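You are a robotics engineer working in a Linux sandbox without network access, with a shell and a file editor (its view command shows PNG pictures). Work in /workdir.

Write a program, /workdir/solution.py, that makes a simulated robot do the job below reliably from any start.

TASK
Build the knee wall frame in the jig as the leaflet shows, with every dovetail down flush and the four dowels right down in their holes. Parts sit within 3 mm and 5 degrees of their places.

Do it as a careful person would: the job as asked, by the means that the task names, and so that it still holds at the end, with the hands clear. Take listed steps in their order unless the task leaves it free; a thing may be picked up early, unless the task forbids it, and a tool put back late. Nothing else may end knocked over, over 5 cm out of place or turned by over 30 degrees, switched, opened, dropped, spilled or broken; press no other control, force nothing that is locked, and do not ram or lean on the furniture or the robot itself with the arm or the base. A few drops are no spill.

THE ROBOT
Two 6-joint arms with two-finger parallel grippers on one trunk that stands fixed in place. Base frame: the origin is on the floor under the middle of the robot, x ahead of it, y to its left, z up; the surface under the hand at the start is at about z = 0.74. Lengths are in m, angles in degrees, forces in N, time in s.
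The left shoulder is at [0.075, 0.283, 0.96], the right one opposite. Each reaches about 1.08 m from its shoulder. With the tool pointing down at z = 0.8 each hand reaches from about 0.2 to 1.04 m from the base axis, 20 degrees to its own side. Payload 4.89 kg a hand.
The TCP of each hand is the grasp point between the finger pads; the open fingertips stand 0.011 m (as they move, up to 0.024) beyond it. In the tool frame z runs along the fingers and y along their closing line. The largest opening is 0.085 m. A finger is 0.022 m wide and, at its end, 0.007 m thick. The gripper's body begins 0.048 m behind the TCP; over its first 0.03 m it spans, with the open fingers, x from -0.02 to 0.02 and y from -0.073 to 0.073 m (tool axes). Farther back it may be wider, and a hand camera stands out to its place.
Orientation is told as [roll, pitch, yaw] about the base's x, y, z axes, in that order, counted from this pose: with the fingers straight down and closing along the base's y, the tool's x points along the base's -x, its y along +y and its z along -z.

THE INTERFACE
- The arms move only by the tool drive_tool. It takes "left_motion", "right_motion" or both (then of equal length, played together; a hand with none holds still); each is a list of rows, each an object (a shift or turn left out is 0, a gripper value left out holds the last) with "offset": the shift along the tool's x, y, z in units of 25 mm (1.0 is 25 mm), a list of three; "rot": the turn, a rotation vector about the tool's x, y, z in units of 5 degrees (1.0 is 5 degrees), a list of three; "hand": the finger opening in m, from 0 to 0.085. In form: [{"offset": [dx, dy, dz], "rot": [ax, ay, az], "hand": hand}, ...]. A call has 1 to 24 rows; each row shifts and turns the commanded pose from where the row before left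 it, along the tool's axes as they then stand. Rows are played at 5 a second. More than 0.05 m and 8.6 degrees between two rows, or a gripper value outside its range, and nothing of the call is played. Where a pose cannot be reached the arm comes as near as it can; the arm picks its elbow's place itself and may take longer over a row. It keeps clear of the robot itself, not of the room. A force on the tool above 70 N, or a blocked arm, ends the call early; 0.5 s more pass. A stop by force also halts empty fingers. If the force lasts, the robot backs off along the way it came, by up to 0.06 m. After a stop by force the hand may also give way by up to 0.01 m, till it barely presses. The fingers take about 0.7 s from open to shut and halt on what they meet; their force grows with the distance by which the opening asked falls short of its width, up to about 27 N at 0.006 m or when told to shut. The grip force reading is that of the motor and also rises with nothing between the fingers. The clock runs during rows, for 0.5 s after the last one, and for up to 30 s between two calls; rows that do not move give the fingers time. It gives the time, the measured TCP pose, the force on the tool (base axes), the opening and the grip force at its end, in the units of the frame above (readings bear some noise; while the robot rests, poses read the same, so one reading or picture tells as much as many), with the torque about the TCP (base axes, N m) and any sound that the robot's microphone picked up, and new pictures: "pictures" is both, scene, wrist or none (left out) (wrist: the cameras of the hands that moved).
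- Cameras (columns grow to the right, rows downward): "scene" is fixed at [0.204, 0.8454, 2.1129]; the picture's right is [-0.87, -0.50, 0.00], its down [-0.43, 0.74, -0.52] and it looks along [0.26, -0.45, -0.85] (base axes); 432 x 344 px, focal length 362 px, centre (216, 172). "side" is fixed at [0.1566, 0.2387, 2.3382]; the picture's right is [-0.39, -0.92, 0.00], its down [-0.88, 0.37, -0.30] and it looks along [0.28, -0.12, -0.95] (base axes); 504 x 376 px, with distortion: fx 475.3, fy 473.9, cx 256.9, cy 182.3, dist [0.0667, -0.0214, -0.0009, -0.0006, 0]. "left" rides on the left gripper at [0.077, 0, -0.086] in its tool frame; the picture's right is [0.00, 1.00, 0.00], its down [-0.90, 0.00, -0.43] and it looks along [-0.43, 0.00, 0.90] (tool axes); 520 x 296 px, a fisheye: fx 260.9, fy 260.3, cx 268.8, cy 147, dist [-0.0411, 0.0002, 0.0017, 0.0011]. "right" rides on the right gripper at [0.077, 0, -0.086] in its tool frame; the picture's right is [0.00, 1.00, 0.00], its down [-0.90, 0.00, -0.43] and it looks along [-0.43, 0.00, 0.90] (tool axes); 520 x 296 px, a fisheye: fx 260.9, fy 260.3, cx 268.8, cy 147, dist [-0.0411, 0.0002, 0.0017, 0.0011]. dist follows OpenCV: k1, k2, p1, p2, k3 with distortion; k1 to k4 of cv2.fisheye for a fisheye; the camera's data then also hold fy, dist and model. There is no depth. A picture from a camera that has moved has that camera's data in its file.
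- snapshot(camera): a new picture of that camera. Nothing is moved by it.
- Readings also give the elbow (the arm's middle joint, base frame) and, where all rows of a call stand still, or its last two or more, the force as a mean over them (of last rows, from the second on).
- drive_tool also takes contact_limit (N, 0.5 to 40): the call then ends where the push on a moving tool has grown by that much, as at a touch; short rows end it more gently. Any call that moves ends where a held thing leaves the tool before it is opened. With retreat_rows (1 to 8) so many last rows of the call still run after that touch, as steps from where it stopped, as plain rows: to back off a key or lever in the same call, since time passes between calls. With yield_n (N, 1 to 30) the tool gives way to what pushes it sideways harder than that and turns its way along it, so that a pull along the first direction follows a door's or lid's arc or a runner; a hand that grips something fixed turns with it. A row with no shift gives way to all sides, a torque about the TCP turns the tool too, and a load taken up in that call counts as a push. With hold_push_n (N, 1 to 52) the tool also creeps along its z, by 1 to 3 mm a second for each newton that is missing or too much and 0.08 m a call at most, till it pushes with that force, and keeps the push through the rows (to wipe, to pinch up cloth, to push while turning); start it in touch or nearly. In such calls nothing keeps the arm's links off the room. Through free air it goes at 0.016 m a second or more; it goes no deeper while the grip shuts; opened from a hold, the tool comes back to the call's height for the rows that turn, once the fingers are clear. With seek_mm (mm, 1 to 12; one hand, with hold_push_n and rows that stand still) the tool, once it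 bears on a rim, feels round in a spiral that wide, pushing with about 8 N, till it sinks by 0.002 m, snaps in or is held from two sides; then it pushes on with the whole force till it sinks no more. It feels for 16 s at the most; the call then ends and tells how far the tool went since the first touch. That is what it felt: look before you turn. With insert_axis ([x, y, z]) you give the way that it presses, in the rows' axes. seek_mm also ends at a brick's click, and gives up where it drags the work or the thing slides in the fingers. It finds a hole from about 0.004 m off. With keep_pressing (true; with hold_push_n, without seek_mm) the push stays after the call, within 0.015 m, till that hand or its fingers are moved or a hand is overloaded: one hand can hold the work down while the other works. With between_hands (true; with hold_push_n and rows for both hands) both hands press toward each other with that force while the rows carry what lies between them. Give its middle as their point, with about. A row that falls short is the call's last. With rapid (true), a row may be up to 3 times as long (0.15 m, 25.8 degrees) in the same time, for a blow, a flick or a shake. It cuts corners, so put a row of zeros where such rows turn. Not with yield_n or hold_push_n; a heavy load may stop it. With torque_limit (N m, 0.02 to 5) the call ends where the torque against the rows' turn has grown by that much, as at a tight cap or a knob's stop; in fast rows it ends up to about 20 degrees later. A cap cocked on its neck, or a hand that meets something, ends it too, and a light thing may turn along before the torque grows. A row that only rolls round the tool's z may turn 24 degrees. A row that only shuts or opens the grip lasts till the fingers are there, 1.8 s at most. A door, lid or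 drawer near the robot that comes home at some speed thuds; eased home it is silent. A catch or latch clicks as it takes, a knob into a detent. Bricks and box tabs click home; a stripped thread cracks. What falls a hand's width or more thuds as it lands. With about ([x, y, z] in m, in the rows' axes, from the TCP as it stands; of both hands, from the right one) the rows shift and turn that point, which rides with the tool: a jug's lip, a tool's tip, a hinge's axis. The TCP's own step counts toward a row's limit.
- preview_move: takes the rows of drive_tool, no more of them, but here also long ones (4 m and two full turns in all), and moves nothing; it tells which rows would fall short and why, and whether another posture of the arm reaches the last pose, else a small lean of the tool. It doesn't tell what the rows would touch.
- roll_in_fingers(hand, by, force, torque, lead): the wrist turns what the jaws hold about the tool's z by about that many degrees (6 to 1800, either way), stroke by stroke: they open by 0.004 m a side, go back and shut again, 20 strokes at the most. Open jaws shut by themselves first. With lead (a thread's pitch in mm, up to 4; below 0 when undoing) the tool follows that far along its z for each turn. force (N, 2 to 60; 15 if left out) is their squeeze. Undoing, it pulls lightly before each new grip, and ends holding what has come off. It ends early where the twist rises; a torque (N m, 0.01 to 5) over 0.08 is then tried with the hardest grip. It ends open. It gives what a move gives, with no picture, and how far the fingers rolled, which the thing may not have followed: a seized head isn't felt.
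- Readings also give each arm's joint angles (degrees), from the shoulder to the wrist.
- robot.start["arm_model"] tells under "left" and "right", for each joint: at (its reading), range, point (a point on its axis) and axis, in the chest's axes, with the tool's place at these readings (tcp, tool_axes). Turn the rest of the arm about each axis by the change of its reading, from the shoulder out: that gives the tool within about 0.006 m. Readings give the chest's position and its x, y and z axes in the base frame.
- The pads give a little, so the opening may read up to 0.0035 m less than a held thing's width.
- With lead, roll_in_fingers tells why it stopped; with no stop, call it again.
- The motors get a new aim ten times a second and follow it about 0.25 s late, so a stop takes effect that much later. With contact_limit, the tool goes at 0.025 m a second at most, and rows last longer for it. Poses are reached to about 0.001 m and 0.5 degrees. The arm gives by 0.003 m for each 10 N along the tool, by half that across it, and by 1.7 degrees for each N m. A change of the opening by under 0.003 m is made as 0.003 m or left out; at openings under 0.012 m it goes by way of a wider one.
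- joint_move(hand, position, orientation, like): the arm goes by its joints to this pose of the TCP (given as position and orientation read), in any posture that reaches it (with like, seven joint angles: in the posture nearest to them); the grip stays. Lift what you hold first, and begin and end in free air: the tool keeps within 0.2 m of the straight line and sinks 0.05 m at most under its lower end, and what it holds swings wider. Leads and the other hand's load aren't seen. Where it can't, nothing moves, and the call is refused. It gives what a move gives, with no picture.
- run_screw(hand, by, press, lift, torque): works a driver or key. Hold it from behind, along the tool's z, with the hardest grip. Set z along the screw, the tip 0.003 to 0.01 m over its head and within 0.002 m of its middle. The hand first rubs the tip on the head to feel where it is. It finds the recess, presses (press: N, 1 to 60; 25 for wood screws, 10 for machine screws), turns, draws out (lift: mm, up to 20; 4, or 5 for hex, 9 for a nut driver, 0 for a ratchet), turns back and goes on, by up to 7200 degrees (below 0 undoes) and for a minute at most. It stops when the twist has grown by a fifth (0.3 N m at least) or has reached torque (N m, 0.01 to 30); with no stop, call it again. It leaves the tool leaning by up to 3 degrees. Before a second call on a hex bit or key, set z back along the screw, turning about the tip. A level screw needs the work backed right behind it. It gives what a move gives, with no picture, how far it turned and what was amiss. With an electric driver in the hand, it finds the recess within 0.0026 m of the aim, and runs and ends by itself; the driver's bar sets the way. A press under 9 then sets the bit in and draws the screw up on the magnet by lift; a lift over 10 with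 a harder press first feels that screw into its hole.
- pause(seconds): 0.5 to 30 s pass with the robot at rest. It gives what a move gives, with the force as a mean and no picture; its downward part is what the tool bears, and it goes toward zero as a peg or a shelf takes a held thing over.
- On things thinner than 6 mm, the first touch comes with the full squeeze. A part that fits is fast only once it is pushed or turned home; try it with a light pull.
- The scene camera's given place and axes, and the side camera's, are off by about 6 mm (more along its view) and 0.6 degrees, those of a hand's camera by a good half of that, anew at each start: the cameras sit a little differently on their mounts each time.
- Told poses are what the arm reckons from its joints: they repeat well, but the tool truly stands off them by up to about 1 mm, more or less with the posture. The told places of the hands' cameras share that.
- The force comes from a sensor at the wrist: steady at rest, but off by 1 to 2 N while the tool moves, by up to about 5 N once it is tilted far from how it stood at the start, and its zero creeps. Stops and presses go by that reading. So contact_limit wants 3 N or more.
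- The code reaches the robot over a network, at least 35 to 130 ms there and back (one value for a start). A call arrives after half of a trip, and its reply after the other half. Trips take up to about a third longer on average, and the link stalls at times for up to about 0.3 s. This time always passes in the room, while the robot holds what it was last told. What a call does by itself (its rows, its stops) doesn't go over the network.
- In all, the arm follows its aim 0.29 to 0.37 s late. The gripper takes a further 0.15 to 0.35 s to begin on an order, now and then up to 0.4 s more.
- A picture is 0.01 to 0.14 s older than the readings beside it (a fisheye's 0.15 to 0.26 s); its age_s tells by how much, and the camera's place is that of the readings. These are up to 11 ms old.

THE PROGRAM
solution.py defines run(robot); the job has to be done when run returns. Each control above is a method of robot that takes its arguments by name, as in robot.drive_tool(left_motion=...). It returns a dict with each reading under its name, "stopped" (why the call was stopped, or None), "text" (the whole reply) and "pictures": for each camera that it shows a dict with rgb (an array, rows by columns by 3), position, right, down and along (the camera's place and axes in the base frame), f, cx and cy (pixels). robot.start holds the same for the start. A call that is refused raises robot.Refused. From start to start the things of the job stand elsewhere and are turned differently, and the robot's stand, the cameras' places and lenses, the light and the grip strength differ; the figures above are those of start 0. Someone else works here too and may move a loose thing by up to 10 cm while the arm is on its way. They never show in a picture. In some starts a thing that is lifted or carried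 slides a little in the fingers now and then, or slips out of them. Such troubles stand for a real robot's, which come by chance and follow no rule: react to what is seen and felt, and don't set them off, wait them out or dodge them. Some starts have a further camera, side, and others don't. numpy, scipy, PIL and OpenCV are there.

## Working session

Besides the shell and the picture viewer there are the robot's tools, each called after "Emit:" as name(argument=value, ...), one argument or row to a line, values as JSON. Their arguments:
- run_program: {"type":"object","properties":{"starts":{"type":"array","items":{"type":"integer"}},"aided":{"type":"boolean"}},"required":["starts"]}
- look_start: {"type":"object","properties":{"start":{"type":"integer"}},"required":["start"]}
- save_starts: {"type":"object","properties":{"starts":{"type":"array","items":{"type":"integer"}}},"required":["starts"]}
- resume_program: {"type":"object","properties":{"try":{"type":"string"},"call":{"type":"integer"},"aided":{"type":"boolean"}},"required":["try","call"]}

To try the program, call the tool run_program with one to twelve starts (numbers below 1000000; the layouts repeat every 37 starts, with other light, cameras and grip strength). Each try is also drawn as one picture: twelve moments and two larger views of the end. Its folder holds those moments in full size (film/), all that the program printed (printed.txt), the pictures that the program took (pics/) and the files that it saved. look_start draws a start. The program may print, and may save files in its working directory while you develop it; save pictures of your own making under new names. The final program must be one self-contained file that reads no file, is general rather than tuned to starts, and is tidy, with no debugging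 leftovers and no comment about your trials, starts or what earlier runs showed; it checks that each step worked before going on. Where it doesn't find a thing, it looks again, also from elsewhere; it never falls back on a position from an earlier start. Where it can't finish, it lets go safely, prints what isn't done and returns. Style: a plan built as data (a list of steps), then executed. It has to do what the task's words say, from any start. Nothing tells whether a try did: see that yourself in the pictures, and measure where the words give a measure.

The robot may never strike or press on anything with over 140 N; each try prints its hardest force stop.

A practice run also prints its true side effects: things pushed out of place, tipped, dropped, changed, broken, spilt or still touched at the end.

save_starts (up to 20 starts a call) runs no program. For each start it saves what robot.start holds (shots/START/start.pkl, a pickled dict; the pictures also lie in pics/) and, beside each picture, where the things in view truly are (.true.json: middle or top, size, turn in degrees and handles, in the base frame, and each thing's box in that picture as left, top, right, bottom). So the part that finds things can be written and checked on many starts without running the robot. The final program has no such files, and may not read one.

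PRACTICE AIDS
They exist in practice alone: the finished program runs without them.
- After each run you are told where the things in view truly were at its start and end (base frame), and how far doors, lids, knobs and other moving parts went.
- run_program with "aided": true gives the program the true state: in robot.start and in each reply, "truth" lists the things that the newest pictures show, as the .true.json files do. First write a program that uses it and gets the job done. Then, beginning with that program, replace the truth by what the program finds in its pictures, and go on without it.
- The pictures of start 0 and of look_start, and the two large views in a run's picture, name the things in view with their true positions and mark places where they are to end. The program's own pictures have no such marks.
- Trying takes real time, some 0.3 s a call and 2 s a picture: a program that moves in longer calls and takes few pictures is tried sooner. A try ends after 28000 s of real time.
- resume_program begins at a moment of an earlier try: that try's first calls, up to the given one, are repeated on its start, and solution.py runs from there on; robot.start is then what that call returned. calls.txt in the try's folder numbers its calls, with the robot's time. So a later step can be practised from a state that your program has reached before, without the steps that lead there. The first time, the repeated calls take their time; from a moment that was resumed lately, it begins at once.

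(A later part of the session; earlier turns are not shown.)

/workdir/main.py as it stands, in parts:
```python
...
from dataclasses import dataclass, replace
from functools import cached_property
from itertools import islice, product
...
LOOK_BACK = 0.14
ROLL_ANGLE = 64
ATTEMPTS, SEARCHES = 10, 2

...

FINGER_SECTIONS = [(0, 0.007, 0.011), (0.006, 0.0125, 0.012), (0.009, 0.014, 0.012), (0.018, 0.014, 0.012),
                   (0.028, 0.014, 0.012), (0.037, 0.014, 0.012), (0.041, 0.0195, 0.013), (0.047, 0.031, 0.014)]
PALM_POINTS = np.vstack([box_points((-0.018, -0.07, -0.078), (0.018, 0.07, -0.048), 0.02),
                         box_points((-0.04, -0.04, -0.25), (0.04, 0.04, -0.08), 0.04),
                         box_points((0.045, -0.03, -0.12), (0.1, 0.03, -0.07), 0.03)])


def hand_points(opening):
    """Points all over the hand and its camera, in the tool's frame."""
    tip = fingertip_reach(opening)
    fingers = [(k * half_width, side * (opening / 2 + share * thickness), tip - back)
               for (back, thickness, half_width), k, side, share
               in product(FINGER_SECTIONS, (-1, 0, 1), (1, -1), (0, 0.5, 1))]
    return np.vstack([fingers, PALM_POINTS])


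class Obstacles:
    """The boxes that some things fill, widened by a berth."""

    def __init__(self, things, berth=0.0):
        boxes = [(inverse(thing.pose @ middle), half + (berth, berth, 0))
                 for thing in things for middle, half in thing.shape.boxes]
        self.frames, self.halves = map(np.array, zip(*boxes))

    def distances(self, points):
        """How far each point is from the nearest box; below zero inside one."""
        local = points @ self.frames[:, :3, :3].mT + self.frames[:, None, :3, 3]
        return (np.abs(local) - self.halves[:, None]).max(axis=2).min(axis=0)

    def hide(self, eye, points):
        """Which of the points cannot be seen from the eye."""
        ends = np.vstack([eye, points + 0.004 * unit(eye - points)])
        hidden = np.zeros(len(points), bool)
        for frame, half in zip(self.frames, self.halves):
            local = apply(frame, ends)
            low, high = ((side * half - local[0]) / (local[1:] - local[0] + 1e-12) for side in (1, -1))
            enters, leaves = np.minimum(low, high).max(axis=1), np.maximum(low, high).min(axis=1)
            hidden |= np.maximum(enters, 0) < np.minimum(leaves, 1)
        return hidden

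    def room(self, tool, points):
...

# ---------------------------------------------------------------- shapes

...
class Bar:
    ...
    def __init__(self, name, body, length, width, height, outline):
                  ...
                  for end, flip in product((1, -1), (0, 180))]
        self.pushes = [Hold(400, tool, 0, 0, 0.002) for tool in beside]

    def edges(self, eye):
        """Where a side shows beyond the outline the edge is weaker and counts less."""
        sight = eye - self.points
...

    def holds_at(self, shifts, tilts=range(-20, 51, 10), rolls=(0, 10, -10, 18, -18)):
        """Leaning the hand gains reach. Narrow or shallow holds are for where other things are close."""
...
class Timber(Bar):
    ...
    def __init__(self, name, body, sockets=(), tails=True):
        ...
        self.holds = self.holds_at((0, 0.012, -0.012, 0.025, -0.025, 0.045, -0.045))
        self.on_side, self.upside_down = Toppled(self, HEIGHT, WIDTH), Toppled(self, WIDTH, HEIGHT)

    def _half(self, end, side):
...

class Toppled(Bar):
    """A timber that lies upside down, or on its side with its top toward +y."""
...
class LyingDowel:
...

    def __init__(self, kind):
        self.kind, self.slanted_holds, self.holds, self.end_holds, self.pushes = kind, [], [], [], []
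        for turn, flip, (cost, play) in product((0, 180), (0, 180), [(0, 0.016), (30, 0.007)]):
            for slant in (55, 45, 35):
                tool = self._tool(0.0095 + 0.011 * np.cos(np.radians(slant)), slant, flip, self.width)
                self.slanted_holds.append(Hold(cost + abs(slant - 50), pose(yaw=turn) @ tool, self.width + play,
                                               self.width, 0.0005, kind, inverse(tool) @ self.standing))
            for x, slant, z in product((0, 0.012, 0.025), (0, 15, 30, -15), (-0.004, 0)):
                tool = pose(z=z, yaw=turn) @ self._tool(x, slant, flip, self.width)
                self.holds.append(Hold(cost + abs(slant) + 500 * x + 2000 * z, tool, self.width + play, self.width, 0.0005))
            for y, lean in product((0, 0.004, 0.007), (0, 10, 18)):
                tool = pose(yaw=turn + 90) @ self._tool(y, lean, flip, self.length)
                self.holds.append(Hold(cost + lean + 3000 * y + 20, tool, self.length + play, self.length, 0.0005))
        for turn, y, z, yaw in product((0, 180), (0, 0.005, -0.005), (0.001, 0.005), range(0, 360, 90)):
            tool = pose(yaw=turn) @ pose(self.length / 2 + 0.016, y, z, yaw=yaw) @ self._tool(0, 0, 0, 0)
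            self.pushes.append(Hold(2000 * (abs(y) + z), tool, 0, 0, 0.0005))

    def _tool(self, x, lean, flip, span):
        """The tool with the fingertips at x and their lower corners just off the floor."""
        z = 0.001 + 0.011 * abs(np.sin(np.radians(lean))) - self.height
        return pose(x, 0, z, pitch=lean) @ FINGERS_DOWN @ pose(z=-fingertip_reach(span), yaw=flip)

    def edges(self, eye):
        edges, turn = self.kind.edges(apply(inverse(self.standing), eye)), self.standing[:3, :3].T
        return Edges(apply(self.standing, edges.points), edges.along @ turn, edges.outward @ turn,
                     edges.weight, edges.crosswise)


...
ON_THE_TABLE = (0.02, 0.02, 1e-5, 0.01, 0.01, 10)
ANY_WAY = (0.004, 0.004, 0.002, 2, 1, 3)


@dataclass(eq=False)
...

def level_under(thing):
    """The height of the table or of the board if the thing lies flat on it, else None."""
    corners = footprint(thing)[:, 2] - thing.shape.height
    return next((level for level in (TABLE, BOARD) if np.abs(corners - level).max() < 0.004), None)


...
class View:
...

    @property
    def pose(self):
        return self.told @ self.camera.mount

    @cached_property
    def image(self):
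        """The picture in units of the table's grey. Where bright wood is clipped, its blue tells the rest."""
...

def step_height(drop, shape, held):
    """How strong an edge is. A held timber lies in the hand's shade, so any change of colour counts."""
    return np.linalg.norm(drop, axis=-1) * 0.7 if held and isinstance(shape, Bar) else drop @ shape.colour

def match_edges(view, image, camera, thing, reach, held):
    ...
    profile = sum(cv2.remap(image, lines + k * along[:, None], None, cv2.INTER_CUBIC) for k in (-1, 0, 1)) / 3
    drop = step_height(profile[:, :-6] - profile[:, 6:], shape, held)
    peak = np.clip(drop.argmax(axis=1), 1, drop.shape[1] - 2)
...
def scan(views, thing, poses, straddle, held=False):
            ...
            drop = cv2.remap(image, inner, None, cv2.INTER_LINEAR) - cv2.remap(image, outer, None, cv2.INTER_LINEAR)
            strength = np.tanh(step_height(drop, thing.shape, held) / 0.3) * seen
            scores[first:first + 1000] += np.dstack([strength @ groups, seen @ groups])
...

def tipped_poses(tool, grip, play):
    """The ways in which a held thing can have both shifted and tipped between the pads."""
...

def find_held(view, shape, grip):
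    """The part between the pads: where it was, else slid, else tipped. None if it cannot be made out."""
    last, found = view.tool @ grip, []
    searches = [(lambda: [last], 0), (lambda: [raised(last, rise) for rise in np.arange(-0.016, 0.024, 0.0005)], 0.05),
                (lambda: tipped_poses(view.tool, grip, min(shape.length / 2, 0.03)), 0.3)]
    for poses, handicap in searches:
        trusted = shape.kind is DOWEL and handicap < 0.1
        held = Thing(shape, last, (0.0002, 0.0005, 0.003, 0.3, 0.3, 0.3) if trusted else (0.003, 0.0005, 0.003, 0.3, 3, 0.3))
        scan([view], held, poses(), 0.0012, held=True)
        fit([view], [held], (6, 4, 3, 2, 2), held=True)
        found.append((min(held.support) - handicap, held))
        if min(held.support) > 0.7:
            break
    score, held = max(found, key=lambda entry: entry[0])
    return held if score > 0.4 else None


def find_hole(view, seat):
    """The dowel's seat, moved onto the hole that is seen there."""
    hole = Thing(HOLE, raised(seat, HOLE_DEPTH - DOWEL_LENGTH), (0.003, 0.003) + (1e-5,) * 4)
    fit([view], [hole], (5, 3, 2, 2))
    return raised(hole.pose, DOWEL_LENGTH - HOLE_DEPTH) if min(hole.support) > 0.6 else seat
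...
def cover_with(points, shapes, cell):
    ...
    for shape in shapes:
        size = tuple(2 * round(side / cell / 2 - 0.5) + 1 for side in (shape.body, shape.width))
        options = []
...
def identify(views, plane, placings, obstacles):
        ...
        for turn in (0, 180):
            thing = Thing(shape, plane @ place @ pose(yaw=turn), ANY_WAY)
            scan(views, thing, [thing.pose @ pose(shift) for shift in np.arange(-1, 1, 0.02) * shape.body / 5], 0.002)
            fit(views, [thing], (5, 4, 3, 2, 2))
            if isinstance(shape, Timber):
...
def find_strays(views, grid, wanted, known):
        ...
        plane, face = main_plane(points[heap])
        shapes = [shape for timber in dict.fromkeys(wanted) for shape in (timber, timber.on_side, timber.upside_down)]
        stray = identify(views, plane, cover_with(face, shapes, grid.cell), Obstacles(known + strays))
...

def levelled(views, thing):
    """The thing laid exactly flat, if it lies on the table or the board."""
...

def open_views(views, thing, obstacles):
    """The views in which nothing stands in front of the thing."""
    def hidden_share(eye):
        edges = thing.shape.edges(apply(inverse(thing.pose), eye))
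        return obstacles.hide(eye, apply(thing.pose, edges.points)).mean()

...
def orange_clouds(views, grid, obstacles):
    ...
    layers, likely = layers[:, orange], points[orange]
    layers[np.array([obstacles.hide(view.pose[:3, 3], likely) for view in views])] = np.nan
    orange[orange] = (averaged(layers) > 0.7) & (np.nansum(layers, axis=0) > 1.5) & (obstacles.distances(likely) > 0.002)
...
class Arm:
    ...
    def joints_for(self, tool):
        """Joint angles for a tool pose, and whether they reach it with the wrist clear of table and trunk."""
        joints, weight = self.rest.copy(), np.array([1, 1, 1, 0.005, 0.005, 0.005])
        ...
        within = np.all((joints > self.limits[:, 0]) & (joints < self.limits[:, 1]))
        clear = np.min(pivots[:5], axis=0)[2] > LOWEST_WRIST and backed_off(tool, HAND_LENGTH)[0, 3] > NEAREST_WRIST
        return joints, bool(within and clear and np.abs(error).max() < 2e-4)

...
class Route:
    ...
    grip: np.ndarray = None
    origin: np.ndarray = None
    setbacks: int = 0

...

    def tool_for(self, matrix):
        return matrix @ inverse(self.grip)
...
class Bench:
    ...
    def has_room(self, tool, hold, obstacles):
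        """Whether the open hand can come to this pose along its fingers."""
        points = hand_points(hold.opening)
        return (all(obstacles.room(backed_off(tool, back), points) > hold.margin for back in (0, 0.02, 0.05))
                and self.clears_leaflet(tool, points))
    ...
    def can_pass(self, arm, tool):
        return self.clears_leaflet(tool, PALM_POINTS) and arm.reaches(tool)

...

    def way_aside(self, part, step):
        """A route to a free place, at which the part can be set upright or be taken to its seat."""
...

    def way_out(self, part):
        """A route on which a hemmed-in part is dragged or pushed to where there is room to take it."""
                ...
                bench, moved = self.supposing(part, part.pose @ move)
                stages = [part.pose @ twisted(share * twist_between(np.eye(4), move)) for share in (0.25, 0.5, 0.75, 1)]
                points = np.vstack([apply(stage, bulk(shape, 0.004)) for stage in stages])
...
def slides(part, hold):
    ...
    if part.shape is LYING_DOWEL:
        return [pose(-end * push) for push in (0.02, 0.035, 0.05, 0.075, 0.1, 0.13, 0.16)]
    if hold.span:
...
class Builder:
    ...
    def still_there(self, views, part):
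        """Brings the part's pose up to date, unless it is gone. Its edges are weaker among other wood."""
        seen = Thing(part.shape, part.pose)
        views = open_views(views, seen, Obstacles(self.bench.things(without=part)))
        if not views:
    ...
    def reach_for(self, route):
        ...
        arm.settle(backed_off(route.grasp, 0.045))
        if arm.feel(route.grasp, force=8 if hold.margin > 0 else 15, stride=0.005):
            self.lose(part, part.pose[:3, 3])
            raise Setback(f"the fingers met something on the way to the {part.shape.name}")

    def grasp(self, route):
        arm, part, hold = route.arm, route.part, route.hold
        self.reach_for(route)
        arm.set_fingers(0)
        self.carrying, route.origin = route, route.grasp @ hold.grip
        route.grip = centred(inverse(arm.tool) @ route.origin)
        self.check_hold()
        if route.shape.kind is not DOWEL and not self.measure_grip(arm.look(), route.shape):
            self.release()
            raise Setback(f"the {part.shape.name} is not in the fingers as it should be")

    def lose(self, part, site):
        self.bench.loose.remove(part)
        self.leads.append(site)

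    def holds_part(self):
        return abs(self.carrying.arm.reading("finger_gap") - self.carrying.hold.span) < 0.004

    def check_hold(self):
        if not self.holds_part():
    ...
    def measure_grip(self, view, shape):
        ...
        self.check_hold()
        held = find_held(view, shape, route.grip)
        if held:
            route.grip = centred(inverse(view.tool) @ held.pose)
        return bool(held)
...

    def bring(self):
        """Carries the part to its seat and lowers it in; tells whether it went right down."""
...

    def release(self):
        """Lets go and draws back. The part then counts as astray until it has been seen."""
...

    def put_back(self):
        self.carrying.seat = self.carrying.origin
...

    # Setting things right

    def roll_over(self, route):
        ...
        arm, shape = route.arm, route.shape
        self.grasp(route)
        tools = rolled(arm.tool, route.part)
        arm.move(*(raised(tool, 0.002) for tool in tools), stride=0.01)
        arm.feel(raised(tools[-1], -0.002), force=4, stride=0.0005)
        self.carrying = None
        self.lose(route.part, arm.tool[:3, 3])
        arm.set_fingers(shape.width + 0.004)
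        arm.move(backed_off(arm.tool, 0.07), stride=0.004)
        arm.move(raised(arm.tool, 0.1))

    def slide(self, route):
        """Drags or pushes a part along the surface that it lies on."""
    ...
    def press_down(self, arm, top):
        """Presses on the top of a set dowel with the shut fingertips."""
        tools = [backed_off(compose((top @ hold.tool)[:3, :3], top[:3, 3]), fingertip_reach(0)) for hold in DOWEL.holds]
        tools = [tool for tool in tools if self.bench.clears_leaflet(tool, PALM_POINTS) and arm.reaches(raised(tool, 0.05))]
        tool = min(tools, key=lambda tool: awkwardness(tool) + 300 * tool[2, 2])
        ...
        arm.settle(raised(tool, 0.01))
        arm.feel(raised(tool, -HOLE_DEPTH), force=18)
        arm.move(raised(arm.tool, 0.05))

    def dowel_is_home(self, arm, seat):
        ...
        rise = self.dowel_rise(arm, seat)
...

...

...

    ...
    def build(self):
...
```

View /workdir/tmp/m.png

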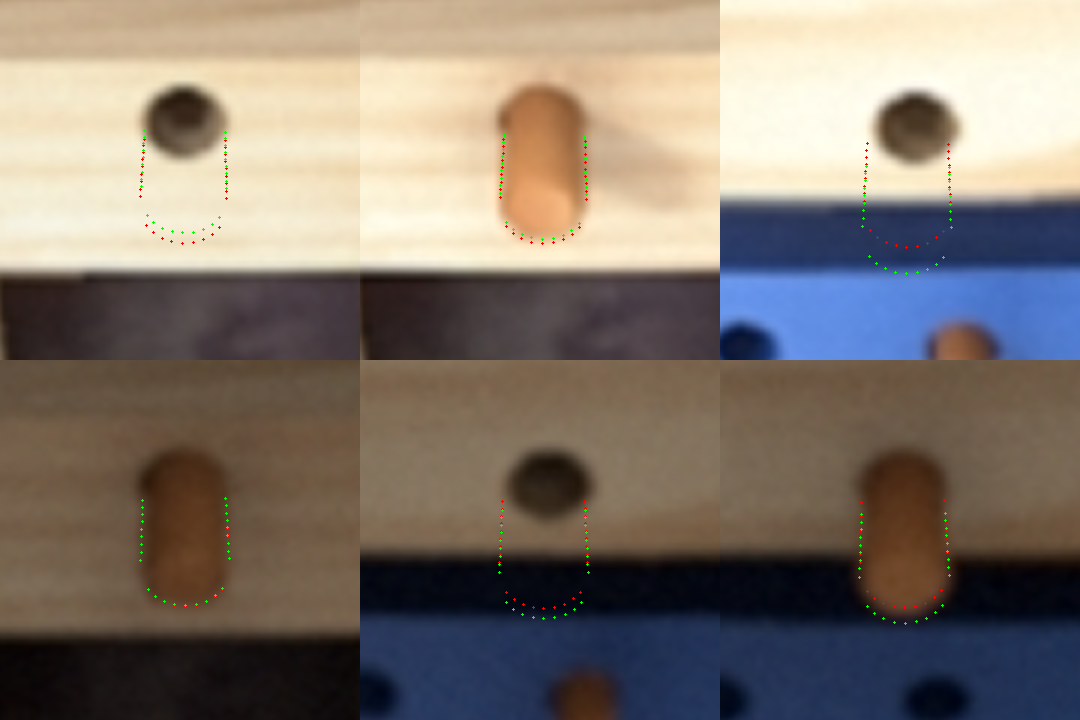

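```bash
cd /workdir; cat > tmp/e1.py <<'EOF'
exec(open('/workdir/tmp/ed.py').read())
# ---------------- geometry
G.rep("from functools import cached_property","from functools import cache, cached_property")
G.between("FINGER_SECTIONS = [","# ---------------------------------------------------------------- shapes",'''FINGER_SECTIONS = [(0, 0.007, 0.011), (0.006, 0.0125, 0.012), (0.009, 0.014, 0.012), (0.018, 0.014, 0.012),
                   (0.028, 0.014, 0.012), (0.037, 0.014, 0.012), (0.041, 0.0195, 0.013), (0.047, 0.031, 0.014),
                   (0.055, 0.037, 0.017), (0.063, 0.043, 0.018), (0.072, 0.05, 0.018), (0.088, 0.064, 0.018)]
PALM_POINTS = np.vstack([box_points((-0.018, -0.04, -0.078), (0.018, 0.04, -0.048), 0.02),
                         box_points((-0.04, -0.04, -0.25), (0.04, 0.04, -0.08), 0.04),
                         box_points((0.045, -0.03, -0.12), (0.1, 0.03, -0.07), 0.03)])


@cache
def hand_points(*openings):
    """Points all over the hand and its camera, in the tool's frame, with the fingers at these openings."""
    fingers = [(k * half_width, side * min(opening / 2 + share * thickness, 0.073), fingertip_reach(opening) - back)
               for opening, (back, thickness, half_width), k, side, share
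               in product(openings, FINGER_SECTIONS, (-1, 0, 1), (1, -1), (0, 0.5, 1))]
    return np.vstack([fingers, PALM_POINTS])


def hidden_by(boxes, eye, points):
    """Which of the points cannot be seen from the eye."""
    ends = np.vstack([eye, points + 0.004 * unit(eye - points)])
    hidden = np.zeros(len(points), bool)
    for middle, half in boxes:
        local = apply(inverse(middle), ends)
        low, high = ((side * half - local[0]) / (local[1:] - local[0] + 1e-12) for side in (1, -1))
        enters, leaves = np.minimum(low, high).max(axis=1), np.maximum(low, high).min(axis=1)
        hidden |= np.maximum(enters, 0) < np.minimum(leaves, 1)
    return hidden


class Obstacles:
    """The boxes that some things fill, widened by a berth."""

    def __init__(self, things, berth=0.0):
        self.boxes = [(thing.pose @ middle, half + (berth, berth, 0))
                      for thing in things for middle, half in thing.shape.boxes]
        self.frames, self.halves = map(np.array, zip(*((inverse(middle), half) for middle, half in self.boxes)))

    def distances(self, points):
        """How far each point is from the nearest box; below zero inside one."""
        local = self.frames[:, :3, :3] @ points.T + self.frames[:, :3, 3:]
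        return (np.abs(local) - self.halves[..., None]).max(axis=1).min(axis=0)

    def room(self, tool, points):
        """The least gap between points that ride with the tool and the boxes or the table."""
        points = apply(tool, points)
        return min(self.distances(points).min(), points[:, 2].min() - TABLE)


''')
G.rep("        self.pushes = [Hold(400, tool, 0, 0, 0.002) for tool in beside]\n","        self.pushes = [Hold(400, tool, 0, 0, 0.002) for tool in beside]\n        self.face = body, width\n")
G.rep('''    def holds_at(self''','''    def poses_under(self, face):
        """The poses that it may have if its upper face is seen roughly at this pose."""
        return [face @ pose(shift) for shift in np.arange(-1, 1, 0.02) * self.body / 5]

    def holds_at(self''')
G.rep('''        self.on_side, self.upside_down = Toppled(self, HEIGHT, WIDTH), Toppled(self, WIDTH, HEIGHT)
''','''        self.solid, self.on_side = Solid(self, outline), Toppled(self, HEIGHT, WIDTH)
        self.guises = [self, self.on_side, Toppled(self, WIDTH, HEIGHT)] + [self.solid] * (body < 0.1)
''')
G.rep('''class Toppled(Bar):''','''class Solid(Bar):
    """A timber known by all its edges: as it is seen in the hand, or when it stands on its end."""

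    def __init__(self, timber, outline):
        super().__init__(timber.name, timber.body, timber.length, WIDTH, HEIGHT, outline)
        self.kind, self.holds, self.face = timber, timber.holds, (HEIGHT, WIDTH)
        end, tip, side, (x, y, z) = timber.body / 2, timber.length / 2, WIDTH / 2, np.eye(3)
        knee, foot = (end, side, -0.045), (end - 0.0025 * timber.tails, side, -HEIGHT)
        corner, flank = (tip, 0.0103, -0.037), unit(y - 0.27 * x)
        quarter = [((end, side, 0), knee, x, y), (knee, foot, x, y), (foot, foot * (x + z), x, -z), (foot, foot * (y + z), y, -z)]
        if timber.tails:
            quarter += [((tip, 0.012, 0), corner, x, flank), (corner, corner * (x + z), x, -z),
                        (corner, (end, 0.0065, -0.04), flank, -z)]
        rows = [(point, along, z, outward) for point, along, outward in zip(self.points, self.along, self.outward)]
        for edge, mirror in product(quarter, product((1, -1), (1, -1), (1,))):
            start, stop, *normals = np.array(edge) * mirror
            count = int(np.linalg.norm(stop - start) / 0.004)
            rows += [(start + (k + 0.5) / count * (stop - start), unit(stop - start), *normals) for k in range(count)]
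        self.points, self.along, *self.normals = np.array(rows).transpose(1, 0, 2)
        self.cores = [box(np.add(foot, (0, -0.001, 0.001)) * (-1, -1, 1), (foot[0], side - 0.001, -0.001)),
                      box((0.001 - tip, -0.008, -0.036), (tip - 0.001, 0.008, -0.001))]

    def edges(self, eye):
        """An edge counts most where just one of its two faces shows."""
        first, second = (np.sum(unit(eye - self.points) * normal, axis=1) for normal in self.normals)
        lesser, (_, y, z) = np.minimum(first, second), self.points.T
        weight = np.select([lesser < 0.01, lesser < 0.06], [1.0, 0.05], 0.4) * np.where(z < 0, 0.5, 1)
        outward = np.where((first < second)[:, None], *self.normals)
        shown = (np.maximum(first, second) > 0.1) & ~hidden_by(self.cores, eye, self.points)
        return Edges(*(rows[shown] for rows in (self.points, self.along, outward, weight, np.abs(y) < WIDTH / 2 - 1e-4)))

    def poses_under(self, face):
        return [face @ pose(shift, pitch=-90) @ pose(-end, 0, HEIGHT / 2)
                for shift, end in product(np.arange(-0.02, 0.02, 0.001), (self.body / 2, self.length / 2))]


class Toppled(Bar):''')
G.between("    def __init__(self, kind):\n        self.kind, self.slanted_holds","    def edges(self, eye):\n        edges, turn",'''    def __init__(self, kind):
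        self.kind, self.slanted_holds, self.holds, self.end_holds, self.pushes = kind, [], [], [], []
        for turn, flip, (cost, play) in product((0, 180), (0, 180), [(0, 0.016), (30, 0.007)]):
            for slant in (55, 45, 35):
                x, z = 0.0095 + 0.011 * np.cos(np.radians(slant)), 0.001 + 0.011 * np.sin(np.radians(slant)) - DOWEL_RADIUS
                tool = pose(x, 0, z) @ self._tool(pose(pitch=slant), 0, 0, self.width, flip)
                self.slanted_holds.append(Hold(cost + abs(slant - 50), pose(yaw=turn) @ tool, self.width + play,
                                               self.width, 0.0005, kind, inverse(tool) @ self.standing))
            for lean, (aside, bite) in product(range(0, 61, 15), [(0, 0.011), (0, 0.005), (0.004, 0.0035), (0.008, 0.0035)]):
                shallow = cost + lean / 2 + 2000 * (aside - bite) + 22
                for x, roll in product((0, 0.012, -0.012, 0.024, -0.024), (0, 20, -20, 40, -40)):
                    tool = self._tool(pose(roll=roll, yaw=turn) @ pose(x, pitch=lean), aside, bite, self.width, flip)
                    self.holds.append(Hold(shallow + abs(roll) + 800 * abs(x), tool, self.width + play, self.width, 0.0005))
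                for side in (1, -1):
                    tool = self._tool(pose(pitch=lean, yaw=turn + 90), side * aside, bite, self.length, flip)
                    self.holds.append(Hold(shallow + 20, tool, self.length + play, self.length, 0.0005))
        for turn, y, bite, yaw in product((0, 180), (0, 0.0025, -0.0025, 0.005, -0.005), (0.005, 0.001), range(0, 360, 90)):
            for opening, finger in [(0, 0), (WIDE_OPEN, 0.047), (WIDE_OPEN, -0.047)]:
                tool = self._tool(pose(yaw=turn) @ pose(self.length / 2 + 0.016, y), 0, bite, opening, yaw) @ pose(y=finger)
                self.pushes.append(Hold(2000 * (abs(y) - bite) + 200 * opening, tool, opening, 0, 0.0005))

    @staticmethod
    def _tool(frame, aside, bite, span, yaw):
        """The tool for a frame on the axis, with the pads' middles aside of it and their tips beyond it by the bite."""
        return pose(z=-DOWEL_RADIUS) @ frame @ FINGERS_DOWN @ pose(aside, 0, bite - fingertip_reach(span), yaw=yaw)

''')
G.rep("ANY_WAY = (0.004, 0.004, 0.002, 2, 1, 3)\n","ANY_WAY = (0.004, 0.004, 0.002, 2, 1, 3)\nNEARLY_KNOWN = (0.001, 0.001, 0.001, 0.5, 0.5, 0.5)\n")
G.rep('''def level_under(thing):
    """The height of the table or of the board if the thing lies flat on it, else None."""
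    corners = footprint(thing)[:, 2] - thing.shape.height
    return next((level for level in (TABLE, BOARD) if np.abs(corners - level).max() < 0.004), None)
''','''def level_under(thing, tolerance=0.004):
    """The height of the table or of the board if the thing lies flat on it, else None."""
    corners = footprint(thing)[:, 2] - thing.shape.height
    gap, level = min((np.abs(corners - level).max(), level) for level in (TABLE, BOARD))
    return level if gap < tolerance else None
''')
# ---------------- vision
V.rep('''def step_height(drop, shape, held):
    """How strong an edge is. A held timber lies in the hand's shade, so any change of colour counts."""
    return np.linalg.norm(drop, axis=-1) * 0.7 if held and isinstance(shape, Bar) else drop @ shape.colour''','''def step_height(drop, shape):
    """How strong an edge is. The faces of a solid may lie in light or in shade, so any change of colour counts."""
    return np.linalg.norm(drop, axis=-1) * 0.7 if isinstance(shape, Solid) else drop @ shape.colour''')
V.rep("step_height(profile[:, :-6] - profile[:, 6:], shape, held)","step_height(profile[:, :-6] - profile[:, 6:], shape)")
V.rep("step_height(drop, thing.shape, held)","step_height(drop, thing.shape)")
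V.between("def tipped_poses(","def find_hole(",'''def find_held(view, shape, grip):
    """The part between the pads: where it was, else slid, else tipped. None if it cannot be made out."""
    def search(pitch, shifts, slack):
        held = Thing(shape, view.tool @ pose(pitch=pitch) @ grip, slack)
        scan([view], held, held.pose @ shifts, 0.0012, held=True)
        fit([view], [held], held=True)
        return held

    play, free = min(shape.length / 2 + 0.006, 0.03), (0.003, 0.0005, 0.003, 0.3, 3, 0.3)
    slack = (0.0002, 0.0005, 0.003, 0.3, 0.3, 0.3) if shape.kind is DOWEL else free
    found = [(search(0, [np.eye(4)], slack), 0)]
    if min(found[-1][0].support) < 0.7:
        found.append((search(0, [pose(z=rise) for rise in np.arange(-0.024, 0.024, 0.0005)], slack), 0.03))
    if min(found[-1][0].support) < 0.7:
        shifts = np.array([pose(x, 0, z) for x, z in product(np.arange(-play, play, 0.002), np.arange(-0.03, 0.02, 0.002))])
        found += [(search(pitch, shifts, free), 0.15) for pitch in range(-100, 101, 4)]
    held, _ = max(found, key=lambda entry: np.mean(entry[0].support) - entry[1])
    return held if min(held.support) > 0.4 else None


''')
V.rep("for side in (shape.body, shape.width))","for side in shape.face)")
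V.rep('''            thing = Thing(shape, plane @ place @ pose(yaw=turn), ANY_WAY)
            scan(views, thing, [thing.pose @ pose(shift) for shift in np.arange(-1, 1, 0.02) * shape.body / 5], 0.002)
''','''            poses = shape.poses_under(plane @ place @ pose(yaw=turn))
            thing = Thing(shape, poses[len(poses) // 2], ANY_WAY)
            scan(views, thing, poses, 0.002)
''')
V.rep("for shape in (timber, timber.on_side, timber.upside_down)]","for shape in timber.guises]")
V.between("def levelled(","def open_views(",'''def levelled(views, thing, held=False):
    """The thing laid exactly flat, if the pictures bear out that it lies on the table or the board."""
    level = level_under(thing, 0.009)
    if level is None:
        return thing
    flat = Thing(thing.shape, pose(*thing.pose[:2, 3], level + thing.shape.height, yaw=heading(thing.pose)))
    fit(views, [flat], (4, 3, 2, 2), held=held)
    return flat if level_under(thing) or np.mean(flat.support) > np.mean(thing.support) - 0.05 else thing


''')
V.rep("obstacles.hide(eye, apply(thing.pose, edges.points))","hidden_by(obstacles.boxes, eye, apply(thing.pose, edges.points))")
V.rep("obstacles.hide(view.pose[:3, 3], likely)","hidden_by(obstacles.boxes, view.pose[:3, 3], likely)")
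# ---------------- arm
A.rep('''        clear = np.min(pivots[:5], axis=0)[2] > LOWEST_WRIST and backed_off(tool, HAND_LENGTH)[0, 3] > NEAREST_WRIST
''','''        x, y, _ = backed_off(tool, HAND_LENGTH)[:3, 3]
        clear = np.min(pivots[:5], axis=0)[2] > LOWEST_WRIST and x > max(NEAREST_WRIST, 0.03 - self.side * y)
''')
A.rep("with the wrist clear of table and trunk","with the wrist clear of table, trunk and other arm")
# ---------------- job
J.rep('''    origin: np.ndarray = None
''','''    bias: np.ndarray = None
''')
J.rep('''    def tool_for(self, matrix):''','''    @property
    def tip(self):
        """How the part has turned in the fingers, as a rotation vector."""
        return twist_between(self.hold.grip, self.grip)[3:]

    def tool_for(self, matrix):''')
J.rep('''        """Whether the open hand can come to this pose along its fingers."""
        points = hand_points(hold.opening)
''','''        """Whether the hand can come to this pose along its fingers and shut there."""
        points = hand_points(hold.opening, hold.span or hold.opening)
''')
J.rep("self.clears_leaflet(tool, PALM_POINTS) and arm.reaches(tool)","self.clears_leaflet(tool, hand_points(DOWEL.width)) and arm.reaches(tool)")
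J.between("    def way_aside(self","    def way_out(self",'''    def free_places(self, part, wish):
        """Yields the bench and the part as they would be with the part at a free place, the nearest first."""
        places = box_points((0.4, self.bounds[0][1]), (0.8, self.bounds[1][1]), 0.025)
        places = sorted(places, key=lambda place: np.linalg.norm(place - wish[:2, 3]))
        levels = (TABLE, BOARD) if isinstance(part.shape, Toppled) else (TABLE,)
        for (x, y), level, yaw in product(places, levels, range(0, 360, 15)):
            bench, moved = self.supposing(part, pose(x, y, level + part.shape.height, yaw=yaw))
            if bench.has_floor(moved):
                yield bench, moved

    def way_aside(self, part, step):
        """A route to a free place, at which the part can be set upright or be taken to its seat."""
        toppled, takes = isinstance(part.shape, Toppled), list(islice(self.takes(part, part.shape.holds), 12))
        for bench, moved in self.free_places(part, part.pose if toppled else self.seat(step)) if takes else []:
            route = next(filter(None, (self.ending_at(take, [moved.pose]) for take in takes)), None)
            if route and (bench.rolling(moved) if toppled else bench.route(moved, step)):
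                return route
        return None

    def resting_place(self, route):
        """A free place for the held part, with as much of its tipping undone as the hand can manage."""
        hold, as_held = route.hold, replace(route, hold=replace(route.hold, grip=route.grip))
        for share in (0, 0.3, 0.6, 1):
            for _, moved in islice(self.free_places(route.part, route.held), 400):
                seat = moved.pose @ hold.tool @ hold.grip @ twisted(np.r_[0, 0, 0, share * route.tip])
                seat = raised(seat, level_under(moved) - apply(seat, bulk(route.shape))[:, 2].min())
                if self.ending_at(as_held, [seat]):
                    return seat
        raise Setback(f"there is no place to set the {route.shape.name} down")

''')
J.rep("for share in (0.25, 0.5, 0.75, 1)]","for share in np.arange(1, 9) / 8]")
J.rep("(0.02, 0.035, 0.05, 0.075, 0.1, 0.13, 0.16)","(0.02, 0.035, 0.05, 0.075, 0.1, 0.13, 0.16, 0.2, 0.25)")
J.rep('''        seen = Thing(part.shape, part.pose)
        views = open''','''        seen = Thing(part.shape, part.pose, ON_THE_TABLE if abs(part.pose[2, 2]) > 0.999 else NEARLY_KNOWN)
        views = open''')
J.rep('''        if arm.feel(route.grasp, force=8 if hold.margin > 0 else 15, stride=0.005):
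''','''        touched = arm.feel(route.grasp, force=8 if hold.margin > 0 else 15, stride=0.005)
        if touched and np.linalg.norm((arm.tool - route.grasp)[:3, 3]) > 0.002:
''')
J.between("    def grasp(self, route):","    def lose(self",'''    def grasp(self, route):
        self.reach_for(route)
        route.arm.set_fingers(0)
        self.carrying = route
        route.grip, route.bias = centred(inverse(route.arm.tool) @ route.grasp @ route.hold.grip), np.eye(4)
        self.check_hold()

    def gauge(self):
        """Measures the grip on a timber that still stands flat, which shows up the bias of such a measurement."""
        route, view = self.carrying, self.carrying.arm.look()
        if not self.measure_grip(view, route.shape.solid) or np.linalg.norm(route.tip) > 10:
            self.release()
            raise Setback(f"the {route.shape.name} is not in the fingers as it should be")
        held = Thing(route.shape.solid, route.held)
        if level_under(route.part) and level_under(held) and abs(route.held[2, 1]) < 0.03:
            route.bias = inverse(route.held) @ levelled([view], held, held=True).pose
            route.grip = centred(route.grip @ route.bias)

''')
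J.rep('''        held = find_held(view, shape, route.grip)
        if held:
            route.grip = centred(inverse(view.tool) @ held.pose)''','''        held = find_held(view, shape, route.grip @ inverse(route.bias))
        if held:
            route.grip = centred(inverse(view.tool) @ held.pose @ route.bias)''')
J.between("    def bring(self):","    def release(self):",'''    def carry(self):
        """Takes the part to above its seat; a dowel stops just short of the frame."""
        route, arm = self.carrying, self.carrying.arm
        self.lift()
        way = self.bench.way_round(route, route.held[:3, 3]) if route.shape.kind is DOWEL else []
        way = [tool for tool in map(route.tool_for, way) if self.bench.can_pass(arm, tool)]
        for tool in way or [route.tool_for(raised(route.seat, self.bench.lift(route, route.seat)))]:
            self.travel(arm, tool)
        self.check_hold()

    def lower(self, clear, has_caught=lambda: False):
        """Lowers the part from this far above its seat until it goes no further; a brush in passing does not count."""
        route, arm = self.carrying, self.carrying.arm
        arm.settle(route.tool_for(raised(route.seat, min(clear + 0.009, self.bench.lift(route, route.seat)))))
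        goal = route.tool_for(raised(route.seat, -route.shape.sink))
        for _ in range(5):
            before = arm.tool[2, 3]
            touched = arm.feel(goal, force=route.shape.push)
            self.check_hold()
            if has_caught() or not touched or not goal[2, 3] + 0.006 < arm.tool[2, 3] < before - 0.001:
                return

    def fit_timber(self):
        """Lowers the timber into the frame. An end that catches tips it, and the next try aims off from there."""
        def has_caught():
            self.measure_grip(route.arm.look(), route.shape.solid)
            return abs(route.held[2, 0]) > 0.045

        route = self.carrying
        if not self.measure_grip(route.arm.look(), route.shape.solid) or np.linalg.norm(route.tip) > MOST_TIP:
            raise Setback(f"the {route.shape.name} has shifted too far in the fingers")
        self.lower(0.025 if route.shape is PLATE else HEIGHT, has_caught)
        if not is_seated(route.shape, route.held, route.seat):
            route.seat = route.seat @ pose(-0.0012 * np.sign(route.held[2, 0]))
            raise Setback(f"the {route.shape.name} did not go right down")

    def fit_dowel(self):
        route, view = self.carrying, self.carrying.arm.look()
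        self.measure_grip(view, DOWEL)
        if np.linalg.norm(route.tip) > MOST_TIP:
            raise Setback("the dowel has shifted too far in the fingers")
        route.seat = find_hole(view, route.seat)
        self.lower(HOLE_DEPTH)
        self.measure_grip(route.arm.look(), SET_DOWEL)
        if route.held[2, 3] - route.seat[2, 3] > HOLE_DEPTH - 0.015:
            raise Setback("the dowel did not go into its hole")

''')
J.between("    def put_back(self):","    # Setting things right",'''    def set_down(self):
        self.carry()
        self.lower(HEIGHT)
        self.release()

    def put_away(self):
        self.carrying.seat = self.bench.resting_place(self.carrying)
        self.set_down()

''')
J.rep('''        arm.set_fingers(0)
        start = raised(arm.tool, 0.002 * bool(route.hold.span))
''','''        if route.hold.span:
            arm.set_fingers(0)
        start = raised(arm.tool, 0.002 * bool(route.hold.span))
''')
J.rep('''        self.grasp(route)
        self.bring()
        self.release()
''','''        self.grasp(route)
        self.set_down()
''')
J.rep('''        """Presses on the top of a set dowel with the shut fingertips."""''','''        """Presses on the top of a set dowel with the shut fingertips, and tells how far down they got."""''')
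J.rep("if self.bench.clears_leaflet(tool, PALM_POINTS) and arm.reaches(raised(tool, 0.05))]","if self.bench.can_pass(arm, raised(tool, 0.05)) and self.bench.can_pass(arm, tool)]")
J.rep('''        arm.feel(raised(tool, -HOLE_DEPTH), force=18)
        arm.move(raised(arm.tool, 0.05))
''','''        arm.feel(raised(tool, -HOLE_DEPTH), force=18)
        sunk = tool[2, 3] - arm.tool[2, 3]
        arm.move(raised(arm.tool, 0.05))
        return sunk
''')
J.rep('''            self.press_down(arm, raised(seat, rise))
            rise = self.dowel_rise(arm, seat)
        return rise is not None and rise < 0.004''','''            rise -= self.press_down(arm, raised(seat, rise))
        return rise is not None and abs(rise) < 0.004''')
J.rep("seen.support[0] > 0.8 and","seen.support[0] > 0.65 and")
J.rep('''            self.grasp(route)
        route = self.carrying
        if not self.bring():
            raise Setback(f"the {step.shape.name} did not go right down")
        self.release()
''','''            self.grasp(route)
            if step.shape is not DOWEL:
                self.gauge()
        route = self.carrying
        self.carry()
        if step.shape is DOWEL:
            self.fit_dowel()
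        else:
            self.fit_timber()
        self.release()
''')
J.rep('''        elif route.setbacks > 2 or route.shape is not step.shape or not self.is_bound_for(route, step):
            self.put_back()

    def is_bound_for(self, route, step):
        return route.seat is not None and np.linalg.norm((route.seat - self.bench.seat(step))[:3, 3]) < 0.005
''','''        elif route.setbacks > 2 or np.linalg.norm(route.tip) > MOST_TIP or not self.is_bound_for(route, step):
            self.put_away()

    def is_bound_for(self, route, step):
        return route.shape is step.shape and np.linalg.norm((route.seat - self.bench.seat(step))[:3, 3]) < 0.006
''')
J.rep("succeeds(self.put_back)","succeeds(self.put_away)")
J.rep('''    return isinstance(part.shape, Toppled) or (isinstance(part.shape, Timber) and level_under(part) != TABLE)''','''    return isinstance(part.shape, Bar) and not (isinstance(part.shape, Timber) and level_under(part) == TABLE)''')
G.rep("ROLL_ANGLE = 64\n","ROLL_ANGLE, MOST_TIP = 64, 30\n")
EOF
python3 tmp/e1.py && ./mk.sh && time python3 -c "
exec(open('main.py').read()); print(len(LYING_DOWEL.holds),len(LYING_DOWEL.pushes))"; cat tmp/t3.py
```

```text
1913 main.py
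4320 240
import sys,pickle,time
sys.path.insert(0,'/workdir/tmp')
exec(open('/workdir/main.py').read())
from lay import truth
class R: pass
NM={s.name.split()[-1] if s is NOGGING else s.name:s for s in (PLATE, END_STUD, JAMB_STUD, HATCH_RAIL, NOGGING, JACK_STUD)}
def setup(s,rng,lf=(0.30,0.22)):
    r=R(); r.start=pickle.load(open(f'/workdir/shots/{s}/start.pkl','rb')); b=Builder(r,build_plan()); T=truth(s); B=b.bench
    d=min([t['centre'] for t in T if 'dowel' in t['name']],key=lambda c:c[1]); B.jig=Thing(JIG,pose(d[0]-0.27,d[1]+0.198,FRAME_TOP))
    B.leaflet=Thing(LEAFLET, B.jig.pose@pose(*lf,TABLE-FRAME_TOP))
    B.loose+=[Thing(RACKED_DOWEL,pose(d[0],d[1]+0.045*k,0.81)) for k in range(4)]
    for t in T:
        if 'dowel' in t['name']: pass
        else: B.loose.append(Thing([v for k,v in NM.items() if k in t['name']][0],pose(*t['centre'][:2],0.803,yaw=t['yaw']+180*rng.integers(2))))
    covered = np.vstack([apply(B.jig.pose, JIG.points)] + [footprint(part) for part in B.loose])
    B.bounds = covered[:, :2].min(axis=0), covered[:, :2].max(axis=0)
    return b,B
if __name__=='__main__':
  rng=np.random.default_rng(int(sys.argv[1]))
  for s in range(int(sys.argv[2]),37,int(sys.argv[3])):
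    b,B=setup(s,rng,(0.26,0.20) if len(sys.argv)>4 else (0.30,0.22)); out=[]; t0=time.time()
    while b.todo:
        st=b.todo[0]
        ro=b.choose(st,[p for p in B.loose if p.shape.kind is st.shape])
        if ro:
            B.loose.remove(ro.part); yaw,lean=yaw_and_lean(ro.grasp)
            if ro.hold.cost>10 or ro.cost>500: out.append(f'{st.shape.name[:4]}:{ro.arm.name[0]} c{ro.hold.cost:.0f} l{lean[0]:.0f},{lean[1]:.0f}'+(' TWIN' if ro.cost>500 else ''))
        else: out.append('FAIL '+str(st))
        B.placed.append(Thing(st.shape,B.seat(st))); b.todo.pop(0)
    print(s,round(time.time()-t0),'|'.join(out))
real	0m1.786s
user	0m1.695s
sys	0m0.110s
```

```bash
cd /workdir; cat > tmp/w3.py <<'EOF'
# replay every held picture: new find_held against the logged fit and the truth
exec(open('/workdir/tmp/v1.py').read())
import time
SH={'wall':PLATE,'end':END_STUD,'jamb':JAMB_STUD,'nogging':NOGGING,'hatch':HATCH_RAIL,'jack':JACK_STUD,'dowel':DOWEL}
N=0; wide=0; _f=fit; cnt=[0]
def fit(*a,**k): cnt[0]+=1; return _f(*a,**k)
for run in sys.argv[1:]:
    R=Run(run); L=R.log.split('\n'); lying=False; k=0
    for i,l in enumerate(L):
        if l.startswith('   route'): lying='/' in l[:24]; k=0
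        m=re.match(r'   fit held (\w+).* moved \[(.*?)\] sup \[(.*?)\] .* tool (\[.*?\]\[.*?\])',l); n=re.match(r'#(\d+) pic',L[i-1])
        if not(m and n) or lying: continue
        k+=1; mv=np.array(m.group(2).split(),float)*[1e-3,1e-3,1e-3,1,1,1]; grip=P(m.group(4))@inverse(twisted(mv)); sh=SH[m.group(1)]
        v=R.view(int(n.group(1))); shape=(DOWEL if v.tool[2,3]>0.87 else SET_DOWEL) if sh is DOWEL else sh.solid
        cnt[0]=0; h=find_held(v,shape,centred(grip)); N+=1; wide+=cnt[0]>2
        tr=[t for t in R.rec[int(n.group(1))-1].get('truth',[]) if m.group(1)[:4] in t['name']]
        tr=min(tr,key=lambda t:np.linalg.norm(np.subtract(t['centre'],(v.tool@grip)[:3,3])),default=None)
        if not h: print(run,n.group(1),m.group(1),'NONE old',m.group(3)); continue
        tilt=np.degrees(np.arccos(min(1,h.pose[2,2])))
        d=twist_between(v.tool@P(m.group(4)),h.pose)
        if (tr and abs(tilt-tr['tilt'])>2.6) or abs(d[4])>3 or np.abs(d[:3]).max()>0.003: print(run,n.group(1),m.group(1),'k',k,'tilt',round(tilt,1),'true',tr and tr['tilt'],'sup',h.support.round(2),'old',m.group(3),'diff',(d*[1e3,1e3,1e3,1,1,1]).round(1)[[0,2,4]])
        if k==1 and sh is not DOWEL and tr and tr['tilt']>0 and level_under(h) and abs(h.pose[2,1])<0.03: print(run,n.group(1),m.group(1),'tilted at grasp',tr['tilt'],round(tilt,1))
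print(N,'wide',wide)
EOF
(python3 tmp/w3.py $(ls runs | grep -E "^016") > tmp/o1.txt 2>&1 &  python3 tmp/w3.py $(ls runs | grep -E "^01[012]") > tmp/o2.txt 2>&1; wait); cat tmp/o1.txt tmp/o2.txt
```

```text
016_start13 261 jack k 3 tilt 40.1 true 37 sup [0.89 0.73] old 0.24 0.09 diff [20.9  0.7 38.7]
016_start13 266 jack k 4 tilt 40.0 true 37 sup [0.96 0.82] old 0.12 0.07 diff [23.3 -1.3 39.1]
016_start13 270 jack k 5 tilt 39.6 true 38 sup [0.89 0.88] old 0.15 0.09 diff [22.1 -2.2 41.1]
016_start13 275 jack k 6 tilt 39.5 true 38 sup [0.96 0.75] old 0.15 0.11 diff [22.  -5.8 44.1]
016_start13 279 jack k 7 tilt 39.3 true 38 sup [0.92 0.72] old 0.21 0.08 diff [24.  -0.5 38.6]
016_start13 284 jack k 8 tilt 39.9 true 38 sup [0.79 0.92] old 0.21 0.18 diff [21.1 -5.3 42.2]
016_start13 289 jack k 9 tilt 39.3 true 38 sup [0.92 0.91] old 0.24 0.13 diff [20.9 -2.6 39.2]
016_start14 264 jack NONE old 1.00 0.64
016_start14 324 dowel NONE old 0.03 0.02
016_start14 366 dowel NONE old 0.03 0.98
016_start14 383 dowel NONE old 0.13 0.98
016_start2 203 nogging NONE old 1.00 0.66
016_start2 321 dowel k 2 tilt 99.9 true 1 sup [0.5  0.88] old 0.39 0.12 diff [ -13.3  -11.9 -100. ]
016_start2 367 dowel NONE old 0.03 0.98
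016_start22 368 dowel k 2 tilt 23.4 true 0 sup [0.45 0.98] old 0.45 0.88 diff [ 4.3 -2.5 23.2]
016_start22 541 dowel k 2 tilt 2.4 true 22 sup [0.5  0.99] old 0.45 0.02 diff [  9.  -15.9   2.6]
016_start22 546 dowel k 3 tilt 20.5 true 21 sup [0.97 0.94] old 0.28 0.45 diff [ -1.6  -0.6 -20.5]
016_start22 552 dowel k 4 tilt 0.4 true 25 sup [0.5  0.55] old 0.50 0.55 diff [ 0. -0.  0.]
016_start24 212 nogging NONE old 1.00 0.57
016_start24 349 dowel k 2 tilt 64.2 true 0 sup [0.66 0.88] old 0.24 0.88 diff [-18.4   0.7 -64. ]
016_start26 295 jack k 2 tilt 50.2 true 54 sup [0.94 0.98] old 0.27 0.17 diff [  0.4 -31.8 -50.3]
016_start26 301 jack k 3 tilt 79.2 true 80 sup [0.95 0.65] old 0.24 0.27 diff [ -4.2 -32.2 -75.8]
016_start26 306 jack k 4 tilt 78.7 true 80 sup [0.82 0.71] old 0.38 0.28 diff [ -4.4 -31.9 -74.6]
016_start26 314 jack k 5 tilt 81.0 true 82 sup [0.75 0.69] old 0.33 0.24 diff [ -4.5 -31.8 -77.4]
016_start26 321 jack k 6 tilt 101.8 true 102 sup [0.94 0.77] old 0.38 0.15 diff [-11.4 -24.  -96.2]
016_start26 326 jack k 7 tilt 102.0 true 103 sup [0.82 0.46] old 0.27 0.20 diff [ -9.4 -25.3 -96.9]
016_start26 330 jack NONE old 0.27 0.09
016_start26 358 jack k 2 tilt 0.7 true 1 sup [0.89 0.65] old 0.53 0.54 diff [ 0.5 -2.1 -4. ]
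016_start26 371 jack k 5 tilt 2.9 true 0 sup [0.68 0.55] old 0.97 0.81 diff [-0.  -0.   0.1]
016_start27 322 dowel NONE old 0.34 0.02
016_start27 369 dowel NONE old 0.29 0.98
Traceback (most recent call last):
  File "/workdir/tmp/w3.py", line 15, in <module>
    cnt[0]=0; h=find_held(v,shape,centred(grip)); N+=1; wide+=cnt[0]>2
                ~~~~~~~~~^^^^^^^^^^^^^^^^^^^^^^^
  File "<string>", line 695, in find_held
  File "<string>", line 685, in search
  File "/workdir/tmp/w3.py", line 6, in fit
    def fit(*a,**k): cnt[0]+=1; return _f(*a,**k)
                                       ~~^^^^^^^^
  File "<string>", line 642, in fit
  File "<string>", line 603, in match_edges
cv2.error: OpenCV(4.12.0) /io/opencv/modules/imgproc/src/imgwarp.cpp:1703: error: (-215:Assertion failed) !_map1.empty() in function 'remap'

010_start14 184 nogging NONE old 1.00 0.62
010_start14 462 dowel k 2 tilt 21.9 true 23 sup [0.77 0.94] old 0.12 0.02 diff [ -0.4  -5.7 -21.4]
010_start14 472 dowel k 3 tilt 21.9 true 24 sup [0.72 0.94] old 0.12 0.02 diff [  3.3  -9.1 -21.5]
010_start14 482 dowel k 4 tilt 21.1 true 24 sup [0.92 0.94] old 0.09 0.02 diff [  5.7 -11.  -20.9]
011_start11 160 jamb k 2 tilt 0.3 true 0 sup [0.95 0.98] old 0.55 0.21 diff [ 1.1 -4.9 -0. ]
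011_start11 293 dowel NONE old 0.18 0.12
011_start11 309 dowel NONE old 0.13 0.77
011_start11 327 dowel NONE old 0.34 0.77
011_start11 344 dowel k 2 tilt 29.4 true 0 sup [0.71 0.55] old 0.45 0.45 diff [ -3.7   0.8 -29.3]
011_start7 187 nogging NONE old 1.00 0.61
011_start7 291 dowel k 2 tilt 84.4 true 0 sup [0.5  0.66] old 0.45 0.34 diff [-17.5  -3.3 -84.3]
011_start7 309 dowel k 2 tilt 8.5 true 0 sup [0.82 0.98] old 0.50 0.98 diff [ 3.4 -4.7 -8.3]
011_start7 326 dowel NONE old 0.34 0.88
011_start8 88 wall k 2 tilt 2.0 true 2 sup [0.76 0.74] old 0.13 0.07 diff [ -1.8 -28.3  -1.5]
011_start8 265 jack k 3 tilt 50.8 true 1 sup [0.44 0.95] old 0.94 0.56 diff [ -8.3  15.7 -49.4]
011_start8 300 dowel NONE old 0.61 0.34
011_start8 316 dowel NONE old 0.03 0.88
011_start8 341 dowel NONE old 0.34 0.98
011_start8 359 dowel NONE old 0.08 0.02
012_start15 297 dowel NONE old 0.08 0.02
012_start15 313 dowel NONE old 0.08 0.88
012_start15 357 dowel NONE old 0.03 0.12
012_start18 355 jack NONE old 1.00 0.49
012_start18 373 dowel NONE old 0.39 0.02
012_start18 391 dowel NONE old 0.24 0.45
012_start18 409 dowel k 2 tilt 72.0 true None sup [0.87 0.66] old 0.18 0.88 diff [ 17.9  -3.5 -72. ]
012_start18 427 dowel NONE old 0.50 0.02
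012_start19 184 nogging NONE old 1.00 0.65
012_start19 292 dowel NONE old 0.08 0.02
012_start19 309 dowel NONE old 0.03 0.77
012_start19 327 dowel NONE old 0.34 0.02
012_start19 344 dowel NONE old 0.03 0.02
012_start20 187 nogging NONE old 1.00 0.54
012_start20 262 jack NONE old 1.00 0.57
012_start20 296 dowel NONE old 0.08 0.12
012_start20 314 dowel NONE old 0.03 0.98
012_start20 330 dowel NONE old 0.03 0.77
012_start20 348 dowel NONE old 0.08 0.12
012_start21 254 jamb k 2 tilt 0.5 true None sup [0.94 0.99] old 0.12 0.14 diff [ -0.7 -25.9  -0.8]
012_start21 273 jamb k 2 tilt 0.7 true None sup [0.96 0.98] old 0.15 0.12 diff [  0.5 -24.3   1.3]
012_start21 365 jack k 2 tilt 2.6 true None sup [0.96 0.82] old 0.38 0.09 diff [ -1.2 -20.7  -4.4]
012_start21 402 dowel NONE old 0.39 0.23
012_start21 420 dowel NONE old 0.29 0.88
012_start21 445 dowel NONE old 0.13 0.77
012_start21 461 dowel NONE old 0.03 0.02
012_start23 212 nogging NONE old 1.00 0.57
012_start23 318 dowel NONE old 0.03 0.02
012_start23 335 dowel NONE old 0.29 0.88
012_start23 361 dowel NONE old 0.24 0.88
012_start23 379 dowel NONE old 0.13 0.02
012_start25 292 nogging NONE old 1.00 0.67
012_start25 373 jack NONE old 1.00 0.62
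012_start25 408 dowel k 2 tilt 92.8 true None sup [0.45 0.66] old 0.39 0.12 diff [-12.5 -12.  -92.7]
012_start25 426 dowel k 2 tilt 11.9 true None sup [0.45 0.98] old 0.29 0.77 diff [  7.9 -10.  -11.8]
012_start25 442 dowel k 2 tilt 4.0 true None sup [0.55 0.98] old 0.29 0.77 diff [ 6.5 -5.   4. ]
012_start25 487 dowel k 2 tilt 47.9 true None sup [0.5  0.88] old 0.66 0.23 diff [-14.4  -3.2 -47.7]
539 wide 133
```

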